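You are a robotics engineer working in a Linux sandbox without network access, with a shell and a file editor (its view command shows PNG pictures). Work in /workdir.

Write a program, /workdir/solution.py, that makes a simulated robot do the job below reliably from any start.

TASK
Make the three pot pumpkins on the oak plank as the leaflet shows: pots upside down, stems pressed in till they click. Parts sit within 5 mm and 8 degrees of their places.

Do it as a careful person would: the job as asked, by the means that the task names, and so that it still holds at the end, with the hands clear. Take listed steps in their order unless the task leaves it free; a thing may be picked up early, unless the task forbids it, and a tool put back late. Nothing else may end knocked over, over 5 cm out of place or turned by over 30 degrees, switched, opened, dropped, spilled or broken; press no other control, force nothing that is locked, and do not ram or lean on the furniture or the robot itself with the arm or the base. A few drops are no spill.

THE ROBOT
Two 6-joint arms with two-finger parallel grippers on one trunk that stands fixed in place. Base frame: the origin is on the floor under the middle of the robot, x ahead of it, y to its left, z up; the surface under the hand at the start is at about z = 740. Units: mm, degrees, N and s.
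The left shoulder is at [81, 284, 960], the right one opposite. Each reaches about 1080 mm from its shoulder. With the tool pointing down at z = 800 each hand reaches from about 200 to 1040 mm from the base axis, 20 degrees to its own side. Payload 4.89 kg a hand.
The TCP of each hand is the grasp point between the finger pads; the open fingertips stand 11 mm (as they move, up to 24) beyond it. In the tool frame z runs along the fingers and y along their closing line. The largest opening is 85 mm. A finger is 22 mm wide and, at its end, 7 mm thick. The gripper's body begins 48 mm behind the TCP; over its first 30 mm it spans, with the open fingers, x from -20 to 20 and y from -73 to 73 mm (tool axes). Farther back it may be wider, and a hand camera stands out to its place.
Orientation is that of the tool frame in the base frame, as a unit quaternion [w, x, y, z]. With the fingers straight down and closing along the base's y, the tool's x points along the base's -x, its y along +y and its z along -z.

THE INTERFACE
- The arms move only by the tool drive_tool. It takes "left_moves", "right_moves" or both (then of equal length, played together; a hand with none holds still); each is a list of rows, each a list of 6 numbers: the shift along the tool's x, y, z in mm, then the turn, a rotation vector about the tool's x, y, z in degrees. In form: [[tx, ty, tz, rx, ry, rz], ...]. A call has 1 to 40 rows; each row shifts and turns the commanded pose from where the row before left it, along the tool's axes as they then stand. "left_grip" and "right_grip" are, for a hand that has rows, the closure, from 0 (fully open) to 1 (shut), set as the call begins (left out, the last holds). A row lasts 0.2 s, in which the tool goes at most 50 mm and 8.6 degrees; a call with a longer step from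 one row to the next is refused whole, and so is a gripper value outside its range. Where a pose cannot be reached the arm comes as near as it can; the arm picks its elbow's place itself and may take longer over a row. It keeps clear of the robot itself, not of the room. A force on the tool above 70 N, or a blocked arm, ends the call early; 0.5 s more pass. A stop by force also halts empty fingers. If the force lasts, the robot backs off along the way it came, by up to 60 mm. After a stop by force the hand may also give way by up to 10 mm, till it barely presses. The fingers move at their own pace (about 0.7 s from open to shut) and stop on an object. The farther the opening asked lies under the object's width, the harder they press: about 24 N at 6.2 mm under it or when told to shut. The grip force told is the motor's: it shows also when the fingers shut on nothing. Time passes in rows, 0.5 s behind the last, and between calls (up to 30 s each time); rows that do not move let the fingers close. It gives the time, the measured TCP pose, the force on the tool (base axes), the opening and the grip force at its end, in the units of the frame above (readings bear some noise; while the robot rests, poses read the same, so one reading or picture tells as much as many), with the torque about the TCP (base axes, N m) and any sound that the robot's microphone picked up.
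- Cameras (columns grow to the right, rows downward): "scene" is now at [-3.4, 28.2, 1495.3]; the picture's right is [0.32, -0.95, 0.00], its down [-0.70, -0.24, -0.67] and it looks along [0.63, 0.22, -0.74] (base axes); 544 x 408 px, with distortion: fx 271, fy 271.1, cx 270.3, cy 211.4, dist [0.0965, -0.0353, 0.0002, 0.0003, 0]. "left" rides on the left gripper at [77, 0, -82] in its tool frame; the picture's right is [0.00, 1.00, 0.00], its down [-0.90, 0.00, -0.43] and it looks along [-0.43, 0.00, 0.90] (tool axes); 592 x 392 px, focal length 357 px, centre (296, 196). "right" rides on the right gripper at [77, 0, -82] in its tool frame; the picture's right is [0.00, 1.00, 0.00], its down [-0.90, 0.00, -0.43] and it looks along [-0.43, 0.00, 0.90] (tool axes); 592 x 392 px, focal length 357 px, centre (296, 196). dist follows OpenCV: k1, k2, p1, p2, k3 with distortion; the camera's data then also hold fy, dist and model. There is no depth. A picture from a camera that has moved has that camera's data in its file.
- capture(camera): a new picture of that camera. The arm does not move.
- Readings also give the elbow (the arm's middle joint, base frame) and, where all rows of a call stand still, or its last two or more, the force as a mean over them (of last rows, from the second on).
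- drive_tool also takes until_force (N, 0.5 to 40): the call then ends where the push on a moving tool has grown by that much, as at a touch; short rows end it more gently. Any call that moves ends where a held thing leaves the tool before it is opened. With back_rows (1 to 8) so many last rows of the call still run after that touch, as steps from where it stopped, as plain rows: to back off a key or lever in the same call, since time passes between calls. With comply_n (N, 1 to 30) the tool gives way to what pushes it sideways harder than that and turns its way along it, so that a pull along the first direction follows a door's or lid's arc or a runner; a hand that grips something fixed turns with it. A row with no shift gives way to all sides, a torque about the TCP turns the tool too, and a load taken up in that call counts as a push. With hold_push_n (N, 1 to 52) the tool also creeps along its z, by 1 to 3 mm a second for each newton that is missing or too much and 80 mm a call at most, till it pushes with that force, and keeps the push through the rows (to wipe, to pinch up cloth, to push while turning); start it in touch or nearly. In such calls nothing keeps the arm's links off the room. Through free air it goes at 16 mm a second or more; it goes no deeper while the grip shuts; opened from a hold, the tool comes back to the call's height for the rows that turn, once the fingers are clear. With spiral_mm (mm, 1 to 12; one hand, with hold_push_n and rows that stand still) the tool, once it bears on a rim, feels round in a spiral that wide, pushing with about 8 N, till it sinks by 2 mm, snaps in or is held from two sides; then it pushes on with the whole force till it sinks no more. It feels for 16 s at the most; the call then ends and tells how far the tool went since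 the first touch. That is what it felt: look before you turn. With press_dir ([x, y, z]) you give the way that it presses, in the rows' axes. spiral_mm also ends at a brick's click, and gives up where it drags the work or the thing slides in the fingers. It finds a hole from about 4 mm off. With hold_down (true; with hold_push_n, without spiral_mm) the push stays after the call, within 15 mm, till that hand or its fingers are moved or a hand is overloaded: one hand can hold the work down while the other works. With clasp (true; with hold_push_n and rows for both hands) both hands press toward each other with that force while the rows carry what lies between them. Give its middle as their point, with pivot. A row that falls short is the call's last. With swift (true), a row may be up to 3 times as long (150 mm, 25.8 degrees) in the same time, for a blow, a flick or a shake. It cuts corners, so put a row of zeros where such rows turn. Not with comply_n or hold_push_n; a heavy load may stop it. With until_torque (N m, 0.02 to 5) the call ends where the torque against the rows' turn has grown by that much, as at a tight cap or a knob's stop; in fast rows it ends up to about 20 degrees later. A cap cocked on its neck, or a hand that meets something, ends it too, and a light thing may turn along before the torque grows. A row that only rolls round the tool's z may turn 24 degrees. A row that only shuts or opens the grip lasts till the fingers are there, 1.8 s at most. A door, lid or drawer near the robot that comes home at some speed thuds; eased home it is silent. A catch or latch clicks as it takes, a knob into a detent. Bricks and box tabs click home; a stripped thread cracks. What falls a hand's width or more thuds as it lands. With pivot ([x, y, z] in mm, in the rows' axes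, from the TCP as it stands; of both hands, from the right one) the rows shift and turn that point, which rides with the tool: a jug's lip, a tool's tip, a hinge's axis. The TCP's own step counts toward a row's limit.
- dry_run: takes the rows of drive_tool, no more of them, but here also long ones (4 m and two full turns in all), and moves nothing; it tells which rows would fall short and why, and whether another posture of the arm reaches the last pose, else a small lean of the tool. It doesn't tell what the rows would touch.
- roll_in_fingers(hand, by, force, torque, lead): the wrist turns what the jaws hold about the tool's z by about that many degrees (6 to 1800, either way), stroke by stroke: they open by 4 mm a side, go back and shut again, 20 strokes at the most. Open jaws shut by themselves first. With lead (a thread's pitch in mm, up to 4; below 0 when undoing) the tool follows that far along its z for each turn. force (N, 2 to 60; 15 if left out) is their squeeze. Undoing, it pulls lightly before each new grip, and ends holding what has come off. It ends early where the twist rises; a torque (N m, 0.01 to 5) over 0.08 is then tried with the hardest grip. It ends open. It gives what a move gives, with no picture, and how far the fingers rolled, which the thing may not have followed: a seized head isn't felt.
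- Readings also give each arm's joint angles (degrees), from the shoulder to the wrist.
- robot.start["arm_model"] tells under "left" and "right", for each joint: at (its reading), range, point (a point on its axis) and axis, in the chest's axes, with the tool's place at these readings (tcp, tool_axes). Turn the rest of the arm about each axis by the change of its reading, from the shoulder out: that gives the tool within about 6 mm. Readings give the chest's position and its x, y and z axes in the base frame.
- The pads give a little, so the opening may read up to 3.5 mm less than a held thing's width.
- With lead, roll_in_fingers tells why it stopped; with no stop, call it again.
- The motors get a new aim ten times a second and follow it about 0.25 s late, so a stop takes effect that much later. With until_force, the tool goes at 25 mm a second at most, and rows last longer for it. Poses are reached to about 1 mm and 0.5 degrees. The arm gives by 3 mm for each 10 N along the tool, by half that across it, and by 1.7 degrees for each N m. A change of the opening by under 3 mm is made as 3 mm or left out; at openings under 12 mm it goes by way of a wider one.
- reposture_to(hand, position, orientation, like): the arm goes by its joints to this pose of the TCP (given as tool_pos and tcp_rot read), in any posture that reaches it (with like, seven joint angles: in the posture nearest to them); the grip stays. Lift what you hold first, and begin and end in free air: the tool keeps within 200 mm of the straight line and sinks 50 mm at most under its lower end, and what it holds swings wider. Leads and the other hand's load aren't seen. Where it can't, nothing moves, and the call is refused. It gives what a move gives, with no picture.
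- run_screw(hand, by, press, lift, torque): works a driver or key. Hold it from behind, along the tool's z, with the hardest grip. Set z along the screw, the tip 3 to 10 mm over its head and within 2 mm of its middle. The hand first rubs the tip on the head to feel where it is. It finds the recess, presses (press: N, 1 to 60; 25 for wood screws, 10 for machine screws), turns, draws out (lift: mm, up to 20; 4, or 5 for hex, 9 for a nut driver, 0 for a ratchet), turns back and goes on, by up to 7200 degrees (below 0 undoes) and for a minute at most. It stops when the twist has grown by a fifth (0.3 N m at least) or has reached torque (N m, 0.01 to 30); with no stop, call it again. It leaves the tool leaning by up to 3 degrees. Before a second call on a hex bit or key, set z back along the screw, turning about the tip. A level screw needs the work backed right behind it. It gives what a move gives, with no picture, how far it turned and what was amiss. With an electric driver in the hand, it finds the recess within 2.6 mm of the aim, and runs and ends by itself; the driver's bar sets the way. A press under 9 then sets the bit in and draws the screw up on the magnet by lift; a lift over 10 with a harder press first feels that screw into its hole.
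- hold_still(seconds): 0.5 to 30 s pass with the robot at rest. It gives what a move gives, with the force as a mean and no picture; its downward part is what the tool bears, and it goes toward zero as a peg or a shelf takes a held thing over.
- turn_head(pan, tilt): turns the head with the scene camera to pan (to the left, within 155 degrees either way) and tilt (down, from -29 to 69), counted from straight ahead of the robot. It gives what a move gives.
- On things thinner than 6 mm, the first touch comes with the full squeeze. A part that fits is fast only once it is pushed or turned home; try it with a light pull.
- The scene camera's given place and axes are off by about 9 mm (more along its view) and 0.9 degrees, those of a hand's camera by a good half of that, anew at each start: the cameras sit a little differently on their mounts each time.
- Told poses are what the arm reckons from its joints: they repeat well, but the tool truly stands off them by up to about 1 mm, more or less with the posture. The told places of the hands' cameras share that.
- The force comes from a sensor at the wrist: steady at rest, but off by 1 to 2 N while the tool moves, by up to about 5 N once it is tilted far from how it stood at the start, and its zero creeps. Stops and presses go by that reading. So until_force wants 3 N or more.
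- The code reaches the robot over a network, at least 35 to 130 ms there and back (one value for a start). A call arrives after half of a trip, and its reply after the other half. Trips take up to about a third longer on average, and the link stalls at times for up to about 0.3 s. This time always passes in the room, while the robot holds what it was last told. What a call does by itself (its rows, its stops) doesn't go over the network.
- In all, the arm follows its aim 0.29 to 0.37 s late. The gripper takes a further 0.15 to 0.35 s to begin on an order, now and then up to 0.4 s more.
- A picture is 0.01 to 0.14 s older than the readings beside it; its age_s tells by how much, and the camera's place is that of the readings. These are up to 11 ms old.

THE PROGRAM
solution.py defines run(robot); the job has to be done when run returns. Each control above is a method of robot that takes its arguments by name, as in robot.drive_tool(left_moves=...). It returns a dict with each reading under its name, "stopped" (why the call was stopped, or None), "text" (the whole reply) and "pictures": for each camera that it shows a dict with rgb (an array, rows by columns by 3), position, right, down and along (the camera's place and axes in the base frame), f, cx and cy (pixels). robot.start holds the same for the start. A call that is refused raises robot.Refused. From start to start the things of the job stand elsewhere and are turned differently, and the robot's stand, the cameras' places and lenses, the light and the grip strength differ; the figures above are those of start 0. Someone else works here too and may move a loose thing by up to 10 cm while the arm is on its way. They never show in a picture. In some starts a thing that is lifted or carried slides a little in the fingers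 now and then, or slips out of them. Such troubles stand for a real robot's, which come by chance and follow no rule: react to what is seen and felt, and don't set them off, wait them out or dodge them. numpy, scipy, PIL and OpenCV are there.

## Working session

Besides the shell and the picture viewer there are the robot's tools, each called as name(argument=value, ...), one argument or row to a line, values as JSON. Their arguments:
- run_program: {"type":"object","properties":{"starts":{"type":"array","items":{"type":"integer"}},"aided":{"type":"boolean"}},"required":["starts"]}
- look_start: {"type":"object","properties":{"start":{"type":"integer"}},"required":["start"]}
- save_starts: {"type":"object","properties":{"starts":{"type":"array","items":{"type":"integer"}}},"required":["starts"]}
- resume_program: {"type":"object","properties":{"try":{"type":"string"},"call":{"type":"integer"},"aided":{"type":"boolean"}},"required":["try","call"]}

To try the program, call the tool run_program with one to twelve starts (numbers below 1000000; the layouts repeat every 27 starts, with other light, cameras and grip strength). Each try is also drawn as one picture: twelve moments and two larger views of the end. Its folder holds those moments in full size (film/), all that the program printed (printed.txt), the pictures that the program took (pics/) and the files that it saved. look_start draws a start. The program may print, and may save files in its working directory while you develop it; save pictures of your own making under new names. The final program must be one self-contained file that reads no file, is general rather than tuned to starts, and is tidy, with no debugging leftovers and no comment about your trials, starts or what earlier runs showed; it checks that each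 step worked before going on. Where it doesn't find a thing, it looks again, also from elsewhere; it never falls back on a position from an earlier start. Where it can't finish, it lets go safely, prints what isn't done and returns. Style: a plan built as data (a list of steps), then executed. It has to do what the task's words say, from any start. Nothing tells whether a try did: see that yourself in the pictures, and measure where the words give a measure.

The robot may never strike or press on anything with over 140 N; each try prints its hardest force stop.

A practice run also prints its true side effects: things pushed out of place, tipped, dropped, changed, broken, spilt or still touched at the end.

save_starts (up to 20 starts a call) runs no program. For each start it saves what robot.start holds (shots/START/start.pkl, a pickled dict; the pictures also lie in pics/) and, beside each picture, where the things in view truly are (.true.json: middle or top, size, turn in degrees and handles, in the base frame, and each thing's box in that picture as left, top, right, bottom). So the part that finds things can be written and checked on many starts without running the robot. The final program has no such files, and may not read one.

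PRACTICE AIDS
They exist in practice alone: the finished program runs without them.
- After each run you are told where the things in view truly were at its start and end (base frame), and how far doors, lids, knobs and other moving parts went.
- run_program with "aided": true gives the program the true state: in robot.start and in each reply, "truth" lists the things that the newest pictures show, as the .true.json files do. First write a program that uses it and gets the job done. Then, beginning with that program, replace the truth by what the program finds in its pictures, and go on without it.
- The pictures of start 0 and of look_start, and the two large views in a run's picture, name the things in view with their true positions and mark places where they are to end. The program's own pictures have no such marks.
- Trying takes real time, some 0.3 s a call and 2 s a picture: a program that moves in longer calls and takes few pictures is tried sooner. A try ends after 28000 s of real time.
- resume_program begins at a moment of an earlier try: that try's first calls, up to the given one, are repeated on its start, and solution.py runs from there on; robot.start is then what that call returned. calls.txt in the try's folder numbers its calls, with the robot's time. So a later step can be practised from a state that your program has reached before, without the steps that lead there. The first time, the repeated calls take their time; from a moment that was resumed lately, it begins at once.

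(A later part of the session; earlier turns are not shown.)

```bash
cd /workdir && ls dev && wc -l dev/p*.py && cat dev/build.sh && cat dev/p1_geo.py dev/p2a_hand.py
```

```text
base0.py
base1.py
build.sh
chroma.pkl
d_notes.py
e1.py
e2.py
e3.py
fake.py
he.pkl
he.py
ideal.py
kin.py
lay0.pkl
lay13.pkl
lay16.pkl
lay19.pkl
lay21.pkl
lay22.pkl
lay23.pkl
lay25.pkl
lay26.pkl
lay4.pkl
lay5.pkl
lay7.pkl
leaf2.py
leaf3.py
leaf_all.py
lg.sh
lib.py
lib2.py
ln.sh
meas.py
mkres.py
mont.py
ov.py
p1_geo.py
p2a_hand.py
p2b_kit.py
p3_fit.py
p3b_calib.py
p4_arm.py
p5_bench.py
p6_plan.py
p7_work.py
res.py
shapefit.py
sv.py
t1.py
t10.py
t11.py
t12.py
t13.py
t14.py
t15.py
t16.py
t17.py
t18.py
t19.py
t2.py
t20.py
t21.py
t22.py
t23.py
t24.py
t25.py
t26.py
t27.py
t28.py
t29.py
t3.py
t4.py
t5.py
t6.py
t7.py
t8.py
t9.py
twig.npy
twig.py
va.py
  291 dev/p1_geo.py
   74 dev/p2a_hand.py
  157 dev/p2b_kit.py
  191 dev/p3_fit.py
   35 dev/p3b_calib.py
  167 dev/p4_arm.py
  300 dev/p5_bench.py
  142 dev/p6_plan.py
  296 dev/p7_work.py
 1653 total
#!/bin/bash
# usage: build.sh dev|final [extra files]
cd /workdir/dev
if [ "$1" = final ]; then cat p[1-9]*.py | grep -v '# DEV' > ../solution.py; else shift; cat p[1-9]*.py d_notes.py "$@" > ../solution.py; fi
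python3 -m py_compile ../solution.py && wc -l ../solution.py
"""Builds the three pot pumpkins of the leaflet on the oak plank.

Every part is found by fitting its shape to the edges in the hand cameras'
pictures.  A planner picks the arm, the grasp and, where one grasp cannot turn
a part far enough, a place to set it down in between.  Units: mm, degrees, N.
"""
import itertools
from collections import namedtuple
from functools import lru_cache

import cv2
import numpy as np
from scipy.ndimage import maximum_filter
from scipy.optimize import least_squares
from scipy.spatial.transform import Rotation

# ---------------------------------------------------------------- geometry

X, Y, Z = np.eye(3)
inv = np.linalg.inv
norm = np.linalg.norm


def unit(v):
    v = np.asarray(v, float)
    return v / np.maximum(norm(v, axis=-1, keepdims=True), 1e-9)


def shift(x=0.0, y=0.0, z=0.0):
    T = np.eye(4)
    T[:3, 3] = x, y, z
    return T


def pose(position, R):
    T = shift(*position)
    T[:3, :3] = R
    return T


def turn(axis, degrees):
    return pose((0, 0, 0), Rotation.from_rotvec(unit(axis) * degrees, degrees=True).as_matrix())


def twist(six):
    """The pose given by a shift and a rotation vector."""
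    return pose(six[:3], Rotation.from_rotvec(six[3:], degrees=True).as_matrix())


def untwist(T):
    return np.r_[T[:3, 3], Rotation.from_matrix(T[:3, :3]).as_rotvec(degrees=True)]


def apply(T, points):
    return np.asarray(points) @ T[:3, :3].T + T[:3, 3]


def angle(a, b):
    return np.degrees(np.arccos(np.clip(unit(a) @ unit(b), -1, 1)))


def heading(v):
    return np.degrees(np.arctan2(v[1], v[0]))


def is_level(T, degrees):
    return abs(T[2, 2]) > np.cos(np.radians(degrees))


def wrap(degrees, period=360):
    return (degrees + period / 2) % period - period / 2


def ring(count):
    a = np.arange(count) * 2 * np.pi / count
    return np.c_[np.cos(a), np.sin(a), 0 * a]


def spaced(length, step):
    """Fractions that spread points evenly over a length."""
    count = max(1, round(length / step))
    return (np.arange(count)[:, None] + 0.5) / count


def straight(start, end, count):
    """Poses along a straight line, turning evenly."""
    step = untwist(inv(start) @ end)
    return np.array([start @ twist(step * t) for t in np.linspace(0, 1, count + 1)])


# ------------------------------------------------------------------ shapes
# A shape gives the signed distance of points from it and, for an eye, points
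# on the edges that a picture may show, with the edges' directions.

class Field:
    """Signed distance from a plane polygon."""
    SCALE = 4

    def __init__(self, polygon):
        self.low = polygon.min(0) - 20
        self.size = np.ceil((polygon.max(0) + 20 - self.low) * self.SCALE).astype(int)
        inside = np.zeros(self.size[::-1], np.uint8)
        cv2.fillPoly(inside, [np.int32((polygon - self.low) * self.SCALE * 16)], 1, shift=4)
        self.grid = (cv2.distanceTransform(1 - inside, cv2.DIST_L2, 5)
                     - cv2.distanceTransform(inside, cv2.DIST_L2, 5)) / self.SCALE

    def __call__(self, u, v):
        u, v = (u - self.low[0]) * self.SCALE, (v - self.low[1]) * self.SCALE
        i, j = np.clip(u, 0, self.size[0] - 1), np.clip(v, 0, self.size[1] - 1)
        return self.grid[(j + 0.5).astype(int), (i + 0.5).astype(int)] + np.hypot(u - i, v - j) / self.SCALE


class Lathe:
    """A solid turned about z from (radius, z) corners, anticlockwise."""

    def __init__(self, profile, creases=()):
        self.profile = np.array(profile, float)
        self.creases = creases
        outline = self.profile
        if outline[0, 0] == 0:
            outline = np.r_[outline, outline[::-1] * (-1, 1)]
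        self.field = Field(outline)
        radius, top = self.profile.max(0)
        self.box = np.array([(-radius, -radius, self.profile[:, 1].min()), (radius, radius, top)])
        self.sides = np.roll(self.profile, -1, 0) - self.profile
        self.normals = unit(self.sides[:, ::-1] * (1, -1))

    def bent(self, points):
        return points

    def distance(self, p):
        return self.field(np.hypot(p[..., 0], p[..., 1]), p[..., 2])

    def skin(self, step):
        stations = np.vstack([np.linspace(corner, corner + side, int(norm(side) / step) + 1, endpoint=False)
                              for corner, side in zip(self.profile, self.sides) if max(corner[0], side[0]) > 0])
        return self.bent(np.vstack([r * ring(int(2 * np.pi * r / step) + 1) + z * Z for r, z in stations]))

    def edges(self, eye, step):
        points, ways = [], []
        out = unit(eye * (1, 1, 0))
        for i, ((r, z), side, (nr, nz)) in enumerate(zip(self.profile, self.sides, self.normals)):
            if r == 0:
                continue
            cosine = (nr * r - nz * (eye[2] - z)) / (nr * (eye @ out) + 1e-9)
            if nr > 0.05 and abs(cosine) < 1:
                along = (r, z) + side * spaced(norm(side), step)
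                for sign in (-1, 1):
                    radial = cosine * out + sign * np.sqrt(1 - cosine ** 2) * np.cross(Z, out)
                    points.append(along[:, :1] * radial + along[:, 1:] * Z)
                    ways.append(np.tile(unit(side[0] * radial + side[1] * Z), (len(along), 1)))
            before = self.normals[i - 1]
            if before[0] * nz - before[1] * nr > 0:
                radial = ring(max(10, int(2 * np.pi * r / step)))
                faces = [n[0] * (radial @ eye - r) + n[1] * (eye[2] - z) > 0 for n in (before, (nr, nz))]
                shown = faces[0] | faces[1] if i in self.creases else faces[0] ^ faces[1]
                points.append(r * radial[shown] + z * Z)
                ways.append(np.cross(Z, radial[shown]))
        points, ways = np.vstack(points), np.vstack(ways)
        return self.bent(points), unit(self.bent(points + 0.1 * ways) - self.bent(points))


class Twig(Lathe):
    """A turned solid that bends above z = 0 and has a knot, given as a shape and its pose.

    spine: rows of z, the axis' x and y there, and how the cross section slopes along x and y.
    """

    def __init__(self, profile, creases, spine, knot):
        super().__init__(profile, creases)
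        self.spine, self.knot = np.array(spine, float), knot

    def warp(self, p):
        x, y, slope_x, slope_y = (np.interp(p[..., 2], self.spine[:, 0], column) for column in self.spine.T[1:])
        return np.stack([x, y, slope_x * p[..., 0] + slope_y * p[..., 1]], -1)

    def bent(self, points):
        return points + self.warp(points)

    def distance(self, p):
        shape, T = self.knot
        return np.minimum(super().distance(p - self.warp(p - self.warp(p))), shape.distance(apply(inv(T), p)))

    def skin(self, step):
        shape, T = self.knot
        return np.r_[super().skin(step), apply(T, shape.skin(step))]

    def edges(self, eye, step):
        (shape, T), (points, ways) = self.knot, super().edges(eye, step)
        more, more_ways = shape.edges(apply(inv(T), eye), step / 2)
        return np.r_[points, apply(T, more)], np.r_[ways, more_ways @ T[:3, :3].T]


class Wires:
    """A solid whose edges are fixed closed lines."""

    def __init__(self, loops):
        self.loops = [np.array(loop, float) for loop in loops]
        every = np.vstack(self.loops)
        self.box = np.array([every.min(0), every.max(0)])
        self.sampled = {}

    def edges(self, eye, step):
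        if step not in self.sampled:
            points, ways = [], []
            for loop in self.loops:
                sides = np.roll(loop, -1, 0) - loop
                ends = np.cumsum(norm(sides, axis=1))
                at = spaced(ends[-1], step)[:, 0] * ends[-1]
                i = np.searchsorted(ends, at)
                ways.append(unit(sides[i]))
                points.append(loop[i] + sides[i] - (ends[i] - at)[:, None] * ways[-1])
            self.sampled[step] = np.vstack(points), np.vstack(ways)
        return self.sampled[step]

    def skin(self, step):
        return self.edges(Z, step)[0]


class Sheet(Wires):
    """A flat part with a hole at its origin; it lies between two heights, its outline is the first loop."""

    def __init__(self, loops, hole, low, high):
        super().__init__([*loops, hole[0] * ring(40) + hole[1] * Z])
        self.field, self.hole, self.low, self.high = Field(self.loops[0][:, :2]), hole[0], low, high
        self.box[0, 2] = 0

    def distance(self, p):
        across = np.maximum(self.field(p[..., 0], p[..., 1]), self.hole - np.hypot(p[..., 0], p[..., 1]))
        upward = np.maximum(self.low - p[..., 2], p[..., 2] - self.high)
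        return np.hypot(np.maximum(across, 0), np.maximum(upward, 0)) + np.minimum(np.maximum(across, upward), 0)


class Block(Wires):
    """A box between two corners, with round holes (x, y, radius) in its top; its outline may lie lower by a bevel."""

    def __init__(self, low, high, holes=(), bevel=0.0):
        corners = [(low[0], low[1]), (high[0], low[1]), (high[0], high[1]), (low[0], high[1])]
        super().__init__([[(x, y, high[2] - bevel) for x, y in corners]]
                         + [r * ring(40) + (x, y, high[2]) for x, y, r in holes])
        self.box = np.array([low, high], float)
        self.holes = holes

    def distance(self, p):
        d = np.maximum(self.box[0] - p, p - self.box[1])
        d = norm(np.maximum(d, 0), axis=-1) + np.minimum(d.max(-1), 0)
        for x, y, r in self.holes:
            d = np.maximum(d, r - np.hypot(p[..., 0] - x, p[..., 1] - y))
        return d

    def skin(self, step):
        axes = [np.linspace(a, b, int(np.ceil((b - a) / step)) + 1) for a, b in self.box.T]
        grid = np.stack(np.meshgrid(*axes), -1).reshape(-1, 3)
        return grid[((grid == self.box[0]) | (grid == self.box[1])).any(1)]


class Group:
    """Shapes fixed to one another, each at its offset."""

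    def __init__(self, members):
        self.members = [(shape, np.array(offset, float)) for shape, offset in members]
        corners = np.vstack([shape.box + offset for shape, offset in self.members])
        self.box = np.array([corners.min(0), corners.max(0)])

    def distance(self, p):
        return nearest([(shape, shift(*offset)) for shape, offset in self.members], p)

    def edges(self, eye, step):
        found = [(shape.edges(eye - offset, step), offset) for shape, offset in self.members]
        return np.vstack([e[0] + offset for e, offset in found]), np.vstack([e[1] for e, _ in found])

    def skin(self, step):
        return np.vstack([shape.skin(step) + offset for shape, offset in self.members])


def nearest(solids, points, far=15.0):
    """Signed distance, up to far, of points from the nearest of some (shape, pose) pairs."""
    flat = points.reshape(-1, 3)
    best = np.full(len(flat), far)
    low, high = flat.min(0, initial=np.inf), flat.max(0, initial=-np.inf)
    for shape, T in solids:
        middle = apply(T, (shape.box[0] + shape.box[1]) / 2)
        half = abs(T[:3, :3]) @ (shape.box[1] - shape.box[0]) / 2 + far
        if (middle + half < low).any() or (middle - half > high).any():
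            continue
        near = np.flatnonzero(abs(flat[:, 2] - middle[2]) < half[2])
        near = near[(abs(flat[near, :2] - middle[:2]) < half[:2]).all(1)]
        if len(near):
            best[near] = np.minimum(best[near], shape.distance((flat[near] - T[:3, 3]) @ T[:3, :3]))
    return best.reshape(points.shape[:-1])

# ---------------------------------------------------------------- the hand

MOUNT = pose((76.85, 0, -81.45), np.array([Y, unit((-0.9034, 0, -0.4288)), unit((-0.4288, 0, 0.9034))]).T)
WIDEST = 85.0
PAD_WIDTH, PAD_LENGTH = 22.0, 37.5


def fingertip(gap):
    """How far the fingertips stand beyond the TCP; they swing forward as they close."""
    return np.sqrt(57.15 ** 2 - (gap / 2 - 5.4) ** 2) - 32.4


def mirrored(*boxes):
    return [(Block((-x, low, back), (x, high, front)), (0, 0, 0))
            for x, inner, outer, back, front in boxes for low, high in ((inner, outer), (-outer, -inner))]


@lru_cache(maxsize=None)
def fingers(gap):
    """Pads, their backs, the knuckles and the links, at an opening."""
    y, tip = gap / 2, fingertip(gap)
    return Group(mirrored((11, y, y + 7.5, tip - PAD_LENGTH, tip), (8, y + 7, y + 14, tip - 40, tip - 7),
                          (19.5, y, y + 17, tip - 56, tip - 39), (14, y + 12, y + 31, tip - 62, tip - 42),
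                          (19.5, 0.5 * y, max(y + 30, 60), -100, tip - 54)))


PALM = Group([(Block((-16, -30, -62), (16, 30, -48)), (0, 0, 0)), (Block((-20, -45, -92), (20, 45, -60)), (0, 0, 0)),
              (Lathe([(0, -145), (39, -145), (39, -88), (0, -88)]), (0, 0, 0)),
              (Lathe([(0, -300), (42, -300), (42, -145), (0, -145)]), (0, 0, 0)),
              (Block((64, -21, -112), (101, 21, -76)), (0, 0, 0)), (Block((36, -6, -120), (70, 6, -92)), (0, 0, 0)),
              (Block((-53, -18, -118), (-28, 18, -78)), (0, 0, 0))])


@lru_cache(maxsize=None)
def hand_points(gap):
    """Points on the hand, and the room that each should keep: none at the pads, more farther back."""
    points = np.vstack([shape.skin(3.8 if i < 4 else 9) for i, (shape, _) in enumerate(fingers(gap).members)]
                       + [PALM.skin(14)])
    return points, np.interp(fingertip(gap) - points[:, 2], (20, 45, 100), (0, 1.5, 6))


@lru_cache(maxsize=None)
def hand_corners(width, opening):
    """The few points of the hand that are the first to touch something in a grasp."""
    def fronts(members, count):
        return [(x, y, shape.box[1, 2]) for shape, _ in members
                for x in np.linspace(*shape.box[:, 0], count) for y in shape.box[:, 1]]

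    return np.array(fronts(fingers(width).members[:2], 3) + fronts(fingers(opening).members[:2], 3)
                    + fronts(fingers(opening).members[2:8] + PALM.members[4::2], 2))


Grasp = namedtuple("Grasp", "tool width opening cost")


def pinches(contact, closing, tilt, width, dip, slack=16.0, cost=0.0):
    """Both ways to close along a level line through a point, with the tool tilted about that line.

    The pads reach down by dip below the point; slack is how much wider the fingers come in.
    """
    side = np.cross(closing, -Z)
    lean, level = np.sin(np.radians(tilt)), np.cos(np.radians(tilt))
    along, across = lean * side - level * Z, level * side + lean * Z
    inside = min(PAD_WIDTH / 2, 0.5 * dip / (abs(lean) + 1e-9))
    depth = (dip - inside * abs(lean)) / level
    tcp = contact + (depth - fingertip(width)) * along + np.sign(lean) * (PAD_WIDTH / 2 - inside) * across
    return jaws(tcp, along, closing, width, slack, cost)


def jaws(tcp, along, closing, width, slack, cost):
    """A grasp and its twin with the camera on the other side."""
    return [Grasp(pose(tcp, np.array([np.cross(y, along), y, along]).T), width, min(width + slack, WIDEST), cost)
            for y in (unit(closing), -unit(closing))]
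```

```bash
cd /workdir && cat dev/p2b_kit.py
```

```text
# ----------------------------------------------------------------- the kit
# A part's frame is the one in which it ends up on the plank: z points up, and
# the origin lies on its axis where it bears on what is under it.

TABLE = 740.0
BOARD_TOP, RACK_TOP, PLANK_TOP = 9.0, 31.0, 18.0
POT_SPOTS = [(-335, 0, BOARD_TOP), (-225, 0, BOARD_TOP), (-128, 0, BOARD_TOP)]
COLLAR_SPOTS = [(x, -47, 17) for x in (85, 175, 265)]
LEAF_SPOTS = [(x, 34.5, 23) for x in (85, 175, 265)]
RACK_SPOTS = [(350, y, RACK_TOP) for y in (-60, 0, 60)]
BOSS_SPOTS = [(x, 0, PLANK_TOP) for x in (-98, 12, 108)]
PEG = [(0, -18.6), (3.5, -18.6), (5.5, -15.4), (5.5, 0)]

# Saturation and hue of (log R/G, log G/B) against the white table.
COLOURS = {"card": (0.32, 65), "oak": (0.53, 53), "clay": (0.66, 42), "burlap": (0.48, 59), "green": (0.82, 103),
           "yellow": (1.04, 78), "red": (0.9, 28), "bark": (0.13, 74), "cork": (0.48, 62), "glaze": (0.6, 135),
           "beech": (0.42, 60), "walnut": (0.23, 49)}


def pedestal(radius, top, pin):
    return Lathe([(0, BOARD_TOP - top), (radius, BOARD_TOP - top), (radius, 0), (4.5, 0), (4.5, pin), (0, pin)], (2, 4))


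def boss(radius):
    return Lathe([(0, 0), (radius, 0), (radius, 3.6), (radius - 2.1, 7.2), (0, 7.2)], (1, 3))


def pleats(count, radius, z, phase):
    return radius * ring(96) + (z + 1.5 * np.cos(count * np.radians(np.arange(96) * 3.75 - phase)))[:, None] * Z


def maple():
    half = np.array([(0, -13), (7.4, -13.4), (13.2, -11.1), (19.3, -8), (25.3, -5.3), (18.4, 4.1), (22.1, 7.5),
                     (25.2, 12.3), (24.8, 15.1), (28.3, 23.8), (20, 22.2), (18, 24), (9.6, 19.9), (9.2, 27.2),
                     (7.6, 32.7), (5.2, 32.5), (0, 43.1)])
    outline = np.r_[half, half[-2:0:-1] * (-1, 1)]
    return Sheet([np.c_[outline, 0.1 + (outline / (28, 43)) ** 2 @ (1.84, 4.6)]], (7.3, 1.2), 0, 1.5)


RACK = Block((334.7, -75.5, BOARD_TOP), (365.3, 75.5, RACK_TOP), [(x, y, 6.5) for x, y, _ in RACK_SPOTS])
BOARD = Group([(Block((-390, -95, 0), (390, 95, BOARD_TOP), bevel=1.2), (0, 0, 0)), (RACK, (0, 0, 0))]
              + [(pedestal(14, spot[2], 5), spot) for spot in COLLAR_SPOTS]
              + [(pedestal(12, spot[2], 4), spot) for spot in LEAF_SPOTS])
PLANK = Group([(Block((-154.5, -52.5, 0), (154.5, 52.5, PLANK_TOP), bevel=0.2), (0, 0, 0))]
              + [(boss(radius), spot) for radius, spot in zip((35.7, 28.9, 22.1), BOSS_SPOTS)])

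# top: the height at which the next part bears; period: the turn that makes no difference, 0 for any;
# rests: how the part can lie on a flat top; colours: points on it with the hue that they show;
# stands: the board's spots that hold it upright; lookalikes: moves after which it looks much the same;
# sure: the merit of a fit above which nothing else is taken for it.
SURE = 0.31
Kind = namedtuple("Kind", "shape top period grasps rests colours stands lookalikes sure",
                  defaults=((), (np.eye(4),), SURE))


def grounded(shape, T):
    """The pose turned like T, with the shape's middle over the origin and its lowest point at z = 0."""
    points = apply(T, shape.skin(1.5))
    return shift(*-apply(T, shape.box.mean(0))[:2], -points[:, 2].min()) @ T


def lying(shape, pitch):
    return grounded(shape, turn(Y, 90 - pitch))


def pot(rim, band, shoulder, base, height, mouth, floor):
    shape = Lathe([(mouth, 0), (rim - 0.7, 0), (rim, 0.7), (rim - 0.8, band), (shoulder, band),
                   (base + 0.15, height - 0.8), (base - 0.7, height), (6.25, height), (6.25, height - 5.5),
                   (floor, height - 5.5)], (0, 3, 6, 7, 8))
    inward = unit((floor - mouth, 0, height - 5.5))
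    chord = np.sqrt((mouth + band * inward[0] / inward[2]) ** 2 - (PAD_WIDTH / 2) ** 2)
    wall = np.array([(rim - 0.8 + chord) / 2, 0, band])
    grasps = jaws(wall + (11 - fingertip(10)) * inward, inward, np.cross(Y, inward), rim - 0.8 - chord, 16, 0)
    for tilt, (share, cost) in itertools.product(range(0, 80, 10), ((0.56, 0), (0.64, 0.7), (0.72, 1.8))):
        z = share * height
        width = 2 * np.interp(z, (band, height), (shoulder, base))
        along = turn(Y, -tilt)[:3, :3] @ -Z
        lowest = z * Z + np.sin(np.radians(tilt)) * (12 * along + PAD_WIDTH / 2 * np.cross(along, Y))
        grasps += jaws(lowest - fingertip(width) * along, along, Y, width, 20, cost)
    pitch = -np.degrees(np.arctan2(rim - 0.8 - base, height - 0.8 - band))
    return Kind(shape, height, 0, grasps, [shift(z=height) @ turn(X, 180), np.eye(4), lying(shape, pitch)],
                [("clay", shape.skin(14))])


def collar():
    shape = Sheet([pleats(14, 26.8, 1.6, 9), pleats(12, 24.4, 5.8, 1)], (7.6, 5.5), 1.5, 5.0)
    grasps = [grasp for way, tilt, (dip, cost) in itertools.product(ring(24)[:12], range(-50, 60, 10), ((6, 0), (4, 0.6), (1.2, 4)))
              for grasp in pinches((0, 0, 1.6), way, tilt, 53.6, dip, cost=cost)]
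    return Kind(shape, 8.0, 180, grasps, [np.eye(4)], [("burlap", 17 * ring(24) + 5.5 * Z)], COLLAR_SPOTS)


def leaf(colour):
    lines = (((0, 23.8, 3.3), X, 56.6, 0), ((0, 15, 2.4), Y, 56.3, 1.5))
    grasps = [grasp for (point, way, width, extra), tilt, (dip, cost) in
              itertools.product(lines, range(-55, 60, 5), ((9, 0), (6, 0.6), (2.2, 4)))
              for grasp in pinches(np.array(point), way, tilt, width, dip, cost=cost + extra)]
    blade = np.array([(x, y, 1.5) for x, y in ((0, 12), (0, 20), (0, 28), (8, 12), (16, 17), (13, 8), (13, -2), (17, -4))])
    return Kind(maple(), 2.5, 360, grasps, [np.eye(4)], [(colour, np.r_[blade, blade * (-1, 1, 1)])],
                LEAF_SPOTS + COLLAR_SPOTS)


def stem(shape, peg, colour, waist, radius, pitch, period=0):
    """waist: the height at which it is held, radius: its radius there."""
    middle, ends = shape.bent(np.array([waist * Z]))[0], shape.box[:, 2]
    grasps = []
    for way, tilt in itertools.product(ring(24 if period else 1), (0, 15, 30, 40, 50, 60, 75, 90)):
        along = np.sin(np.radians(tilt)) * way - np.cos(np.radians(tilt)) * Z
        low = np.radians(np.clip(tilt + pitch, 35, 90))
        clear = min(7, (radius - 1.8 - PAD_WIDTH / 2 * np.cos(low)) / np.sin(low))
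        on_knot = 4 * (way[1] * along[2]) ** 2
        for depth, slack, cost in ((8, 16, 0), (clear, 16, 0.4), (clear, 6, 1.6), (min(clear, 2.5), 6, 3)):
            if tilt + pitch > 35 or depth == 8:
                grasps += jaws(middle + (depth - fingertip(2 * radius)) * along, along, np.cross(Z, way), 2 * radius,
                               slack, cost + on_knot)
    for way, (depth, cost) in itertools.product(ring(12 if period else 1), ((4, 5), (0.5, 7))):
        grasps += jaws(ends.mean() * Z + (depth - fingertip(np.ptp(ends))) * way, way, Z, np.ptp(ends), 10, cost)
    spine = shape.bent(np.linspace((19 if pitch else 5) * Z, (ends[1] - 5) * Z, 3))
    body = (spine[:, None] + 0.45 * radius * ring(4)).reshape(-1, 3)
    chord = np.diff(shape.bent(ends[:, None] * Z), axis=0)[0]
    rolls = [shift(*middle) @ turn(chord, roll) @ shift(*(slip * Z - middle))
             for roll in range(0, period or 1, 30) for slip in (0, -5, 5)]
    return Kind(shape, 0, period, grasps, [lying(shape, pitch)],
                [(peg, np.linspace(-14 * Z, -5 * Z, 3)), (colour, body)], RACK_SPOTS, rolls)


TWIG = Twig(PEG + [(9.45, 0), (8.8, 13.8), (8.35, 27.6), (7.7, 41.4), (0, 41.4)], (1, 4, 7),
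            [(0, 0, 0, 0, 0), (13.8, -0.2, 0, -0.06, -0.02), (27.6, 1.2, 0.1, -0.12, -0.04), (41.4, 3.85, 1.05, -0.18, -0.06)],
            (Lathe([(0, -8), (3.4, -8), (2.9, 0), (0, 0)], (2,)), shift(-8.2, 2.1, 33.3) @ turn(Z, 166) @ turn(Y, 43)))
CORK = Lathe(PEG + [(10.1, 0), (10.5, 0.5), (10.5, 35.5), (0, 35.5)], (1, 4, 6))
KNOB = Lathe(PEG + [(10.8, 0), (10.8, 2.9), (8.9, 4.4), (6.1, 7.1), (5.7, 13.5), (9.2, 17.2), (14.8, 20.3), (15.9, 25),
                    (13.4, 28.2), (8.3, 32), (0, 34)], (1, 4))


def slab(shape, colour, top):
    (left, near, _), (right, far, _) = shape.box
    face = np.array([(x, y, top) for x in np.linspace(left + 15, right - 15, 14) for y in (near + 10, far - 10)])
    return Kind(shape, top, 360, [], [np.eye(4)], [(colour, face)], (),
                [turn(Z, flip) @ shift(x) for flip in (0, 180) for x in (0, -12, 12)])


KINDS = {
    "board": slab(BOARD, "card", BOARD_TOP),
    "plank": slab(PLANK, "oak", PLANK_TOP),
    "large pot": pot(45.8, 18.7, 42.6, 27.8, 82, 40.2, 24),
    "middle pot": pot(38.8, 15.9, 35.4, 24, 70, 33.4, 19),
    "little pot": pot(31.8, 13, 28.4, 20.9, 58, 26.6, 16),
    **dict.fromkeys(("first collar", "second collar", "third collar"), collar()),
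    "green leaf": leaf("green"),
    "yellow leaf": leaf("yellow"),
    "red leaf": leaf("red"),
    "birch stem": stem(TWIG, "beech", "bark", 19, 8.6, 0, period=360),
    "cork stem": stem(CORK, "beech", "cork", 17, 10.5, 0)._replace(sure=0.45),
    "knob stem": stem(KNOB, "walnut", "glaze", 23.5, 15.7, 12),
}

STOCK = dict(zip(list(KINDS)[2:], POT_SPOTS + COLLAR_SPOTS + LEAF_SPOTS))
```

```bash
cd /workdir && cat dev/p3_fit.py dev/p3b_calib.py
```

```text
# ------------------------------------------------------------------ vision

def sample(image, pixels):
    flat = pixels.reshape(-1, 2).astype(np.float32)
    padded = np.r_[flat, np.zeros((-len(flat) % 1024, 2), np.float32)].reshape(-1, 1024, 2)
    values = cv2.remap(image, padded, None, cv2.INTER_LINEAR, borderMode=cv2.BORDER_REPLICATE)
    return values.reshape(-1, *image.shape[2:])[:len(flat)].reshape(pixels.shape[:-1] + image.shape[2:])


class View:
    """A picture of a hand camera, with the tool's pose and opening when it was taken."""
    EDGE_WEIGHTS = np.float32([[0.3, 0.5, 0.2], [0.9, -0.9, 0], [0.35, 0.35, -0.7]])

    def __init__(self, picture, arm):
        axes = Rotation.from_matrix(np.array([picture[k] for k in ("right", "down", "along")]).T)
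        self.told = pose(picture["position"], axes.as_matrix())
        self.arm, self.tool, self.gap, self.rgb = arm, arm.tool, arm.gap, picture["rgb"]
        self.focal, self.centre = picture["f"], np.array([picture["cx"], picture["cy"]]) - 0.5
        self.smooth = cv2.GaussianBlur(np.float32(self.rgb), (0, 0), 0.7)
        self.channels = cv2.transform(self.smooth, self.EDGE_WEIGHTS)
        logs = np.log(self.smooth + 6)
        self.chroma = logs[..., :2] - logs[..., 1:]
        white = self.chroma[(norm(self.chroma, axis=-1) < 0.16) & (self.smooth[..., 1] > 140)]
        self.chroma -= np.median(white, 0) if len(white) > 3000 else np.float32((0.03, 0.02))

    @property
    def pose(self):
        return self.told @ self.arm.correction

    def project(self, points):
        local = apply(inv(self.pose), points)
        return local[..., :2] / np.maximum(local[..., 2:], 1) * self.focal + self.centre

    def rays(self, pixels):
        return unit(np.c_[(pixels - self.centre) / self.focal, np.ones(len(pixels))])

    def covers(self, pixels, border=4):
        return ((pixels > border) & (pixels < 2 * self.centre - border)).all(-1)

    def sees(self, points, solids=()):
        """Which points lie in the picture, hidden neither by the fingers nor by the solids."""
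        seen = self.covers(self.project(points))
        eye = self.pose[:3, 3]
        way, length = unit(eye - points[seen]), norm(eye - points[seen], axis=1)[:, None]
        near_point = points[seen] + np.cumsum(np.linspace(1.2, 3.5, 50))[:, None, None] * way
        near_lens = eye - np.minimum(np.linspace(50, 212, 55)[:, None, None], length) * way
        free = nearest(solids, np.r_[near_point, near_lens], 1.0).min(0, initial=np.inf) > -0.45
        hand = [(fingers(round(self.gap)), self.tool)]
        seen[seen] = free & (nearest(hand, near_lens[:31], 2.0).min(0, initial=np.inf) > 1.0)
        return seen

    def likeness(self, colour, pixels):
        """How much the pixels look like a colour, from 0 to 1."""
        saturation, hue = COLOURS[colour]
        off = sample(self.chroma, pixels) @ turn(Z, hue)[:2, :2] - (saturation, 0)
        return np.exp(-0.5 * ((off / (0.04 + 0.15 * saturation, 0.035 + 0.07 * saturation)) ** 2).sum(-1))

    def edge_maps(self, slack):
        """For eight directions, how clear an edge across it lies within slack pixels."""
        dx, dy = (cv2.Sobel(self.channels, cv2.CV_32F, *order) / 4 for order in ((1, 0), (0, 1)))
        light = cv2.blur(self.channels[..., 0], (7, 7)) + 30
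        change = np.array([norm(x * dx + y * dy, axis=-1) / light for x, y, _ in np.float32(ring(16)[:8])])
        change = np.maximum(change - np.roll(change, 4, 0), 0)
        return maximum_filter(change / (change + 0.07), (1, 2 * slack + 1, 2 * slack + 1))

    def outline(self, shape, T, solids, step):
        """Visible edge points of a posed shape, their pixels and the edges' normals in the picture."""
        points, ways = shape.edges(apply(inv(T), self.pose[:3, 3]), step)
        points, ways = apply(T, points), ways @ T[:3, :3].T
        seen = self.sees(points, [(shape, T), *solids])
        points, ways = points[seen], ways[seen]
        pixels = self.project(points)
        return points, pixels, unit(self.project(points + ways * 0.1) - pixels)[:, ::-1] * (1, -1)

    def contrast(self, pixels, normals, reach):
        """Relative change of colour across edges, every half pixel within reach of them."""
        offsets = np.arange(-reach - 1, reach + 1.25, 0.5)
        lines = pixels[:, None] + offsets[:, None] * normals[:, None]
        aside = 1.2 * normals[:, None, ::-1] * (1, -1)
        colours = sum(sample(self.channels, lines + k * aside) for k in (-1, 0, 1)) / 3
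        change = norm(colours[:, 4:] - colours[:, :-4], axis=-1)
        light = cv2.blur(colours[:, 2:-2, 0], (13, 1))
        return offsets[2:-2], change, change / (light + 30)

    def match(self, pixels, normals, spread):
        """For each model edge the offset of the likeliest edge in the picture, and its strength."""
        offsets, change, relative = self.contrast(pixels, normals, int(2.5 * spread) + 2)
        left, middle, right = change[:, :-2], change[:, 1:-1], change[:, 2:]
        strength = relative[:, 1:-1] / (relative[:, 1:-1] + 0.07)
        merit = ((middle >= left) & (middle > right)) * strength * np.exp(-0.5 * (offsets[1:-1] / spread) ** 2)
        best = np.arange(len(pixels)), merit.argmax(1)
        fine = 0.25 * (right[best] - left[best]) / np.maximum(2 * middle[best] - left[best] - right[best], 1e-6)
        return offsets[1:-1][best[1]] + np.clip(fine, -0.25, 0.25), strength[best] * (merit[best] > 0.02)


# edges: how well the picture's edges bear the pose out, from 0 to 1; merit: the same with the colours counted in.
Fit = namedtuple("Fit", "pose edges merit points", defaults=(None, 0.0, 0.0, 0))


def fit(shape, guess, views, doubt, solids, frame, reach):
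    """Moves a shape till its edges meet those in the views.

    doubt: how far (mm) and how turned (degrees) the guess may be along the axes of frame;
    reach: how many pixels off the edges are looked for at first.
    """
    middle = apply(guess, shape.box.mean(0))
    about = pose(middle, frame)
    step = float(np.clip(round(norm(np.ptp(shape.box, axis=0)) / 45), 1.5, 6))
    doubt, six, T = np.array(doubt, float), np.zeros(6), guess
    for spread in np.maximum(reach * 0.72 ** np.arange(8), 1.2):
        rows, gaps, strengths = [], [], []
        for view in views:
            points, pixels, normals = view.outline(shape, T, solids, step)
            if len(points) < 6:
                continue
            arm = points - apply(T, shape.box.mean(0))
            motions = [np.tile(axis, (len(points), 1)) for axis in frame.T]
            motions += [np.radians(np.cross(axis, arm)) for axis in frame.T]
            rows.append(np.array([((view.project(points + 0.1 * m) - pixels) * normals).sum(1) * 10 for m in motions]).T)
            gap, strength = view.match(pixels, normals, spread)
            gaps.append(gap)
            strengths.append(strength)
        if not rows:
            return Fit(guess)
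        J, gap, strength = np.vstack(rows), np.hstack(gaps), np.hstack(strengths)
        move = np.zeros(6)
        for _ in range(4):
            weight = 0.5 * strength ** 2 / (1 + ((gap - J @ move) / (0.6 * spread)) ** 2)
            information = J.T @ (weight[:, None] * J) + np.diag(doubt ** -2)
            move = np.linalg.solve(information, J.T @ (weight * gap) - six / doubt ** 2)
        six += move
        T = about @ twist(six) @ inv(about) @ guess
    edges = float(np.mean(strength * np.exp(-0.5 * (gap - J @ move) ** 2)))
    return Fit(T, edges, edges, len(gap))


def agreement(kind, T, views, solids=()):
    """How well the colours of a posed part are those in the views, from 0 to 1; an upright stem hides its peg."""
    shares = []
    for colour, points in kind.colours[-1:] if is_level(T, 15) else kind.colours:
        points, values = apply(T, points), []
        for view in views:
            in_front = points + 12 * unit(view.pose[:3, 3] - points)
            seen = view.sees(points, solids) & view.sees(in_front, [(kind.shape, T)])
            values += list(view.likeness(colour, view.project(points))[seen])
        if values:
            shares.append(np.mean(values))
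    return float(np.prod(shares) ** (1 / len(shares))) if shares else 0.0


def proposals(kind, view, floor, known):
    """Scored poses in which a part may be lying in a view.

    floor gives the height of the top under points; known holds the skins of things whose edges are explained.
    """
    size = norm(np.ptp(kind.shape.box, axis=0))
    step, eye = np.clip(size / 30, 3, 10), view.pose[:3, 3]
    ground = np.stack(np.meshgrid(*[np.arange(-600, 600, step)] * 2, [0]), -1).reshape(-1, 3) + (*eye[:2], TABLE)
    ground = ground[view.covers(view.project(ground)) & (norm(ground - eye, axis=1) < 1.9 * (eye[2] - TABLE))]
    ground[:, 2] = floor(ground)
    tiles = (view.project(ground) // 200) @ (1, 10)
    maps = view.edge_maps(int(np.ceil(0.6 * step * view.focal / (eye[2] - TABLE))))
    explained = np.zeros(maps.shape[1:], np.uint8)
    for skin in known:
        cv2.fillConvexPoly(explained, cv2.convexHull(np.int32(np.clip(view.project(skin), -2000, 2000))), 1)
    maps[:, explained > 0] *= 0.3
    found = []
    for rest in kind.rests:
        upright = kind.period == 0 and abs(rest[2, 2]) > 0.99
        for azimuth in [0] if upright else np.arange(0, 360, min(10, 230 * step / size)):
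            T, hues = turn(Z, azimuth) @ rest, np.ones(len(ground))
            kept = np.arange(len(ground))
            for colour, points in kind.colours:
                pixels = view.project(ground[kept, None] + apply(T, points[::1 + len(points) // 15]))
                hues[kept] *= (view.likeness(colour, pixels) * view.covers(pixels)).mean(1) ** (1 / len(kind.colours))
                kept = kept[hues[kept] > 0.3]
            kept = kept[np.argsort(-hues[kept])[:800]]
            for tile in np.unique(tiles[kept]):
                here = kept[tiles[kept] == tile]
                points, ways = kind.shape.edges(apply(inv(T), eye - ground[here].mean(0)), np.clip(round(size / 20), 3, 12))
                points, ways = apply(T, points), ways @ T[:3, :3].T
                middle = ground[here].mean(0) + points
                along = view.project(middle + ways) - view.project(middle)
                bins = np.round(np.arctan2(along[:, 0], -along[:, 1]) * 8 / np.pi).astype(int) % 8
                pixels = view.project(ground[here, None] + points)
                inside = view.covers(pixels)
                column, row = np.moveaxis((pixels * inside[..., None] + 0.5).astype(int), -1, 0)
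                scores = ((maps[bins, row, column] * inside).mean(1)) * hues[here] ** 0.5
                found += [(scores[i], shift(*ground[here[i]]) @ T) for i in np.argsort(-scores)[:2]]
    return found


def calibrate(arm, views):
    """Finds how a camera truly sits on its hand: rays to one feature from two views have to meet."""
    sift, features, pairs = cv2.SIFT_create(contrastThreshold=0.015), [], []
    for view in views:
        grey = cv2.resize(cv2.cvtColor(view.rgb, cv2.COLOR_RGB2GRAY), None, fx=2, fy=2, interpolation=cv2.INTER_CUBIC)
        keys, looks = sift.detectAndCompute(grey, None)
        features.append((view.rays((cv2.KeyPoint_convert(keys) - 0.75) / 2), looks))
    for i, j in itertools.combinations(range(len(views)), 2):
        pairs += [(i, j, *features[i][0][best.queryIdx], *features[j][0][best.trainIdx])
                  for best, second in cv2.BFMatcher().knnMatch(features[i][1], features[j][1], k=2)
                  if best.distance < 0.75 * second.distance]
    pairs = np.reshape(pairs, (-1, 8))
    told = np.array([view.told for view in views])

    def meet(six):
        first, second = ((told @ twist(six))[pairs[:, k].astype(int)] for k in (0, 1))
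        a = np.einsum("nij,nj->ni", first[:, :3, :3], pairs[:, 2:5])
        b = np.einsum("nij,nj->ni", second[:, :3, :3], pairs[:, 5:8])
        across, between = np.cross(a, b), second[:, :3, 3] - first[:, :3, 3]
        sine = norm(across, axis=1) + 1e-9
        height = first[:, 2, 3] + a[:, 2] * (np.cross(between, b) * across).sum(1) / sine ** 2 - TABLE
        return (between * across).sum(1) / sine, (height > -20) & (height < 160) & (sine > 0.12)

    six = np.zeros(6)
    for limit in (12, 3, 1.5):
        misses, sound = meet(six)
        sound &= abs(misses) < limit
        if sound.sum() < 60:
            return False
        six = least_squares(lambda x: meet(x)[0][sound], six, loss="soft_l1", f_scale=0.3).x
    arm.correction = twist(six)
    note("calibrated", arm.name, six, sound.sum(), np.median(abs(meet(six)[0][sound])).round(2))  # DEV
    return True
```

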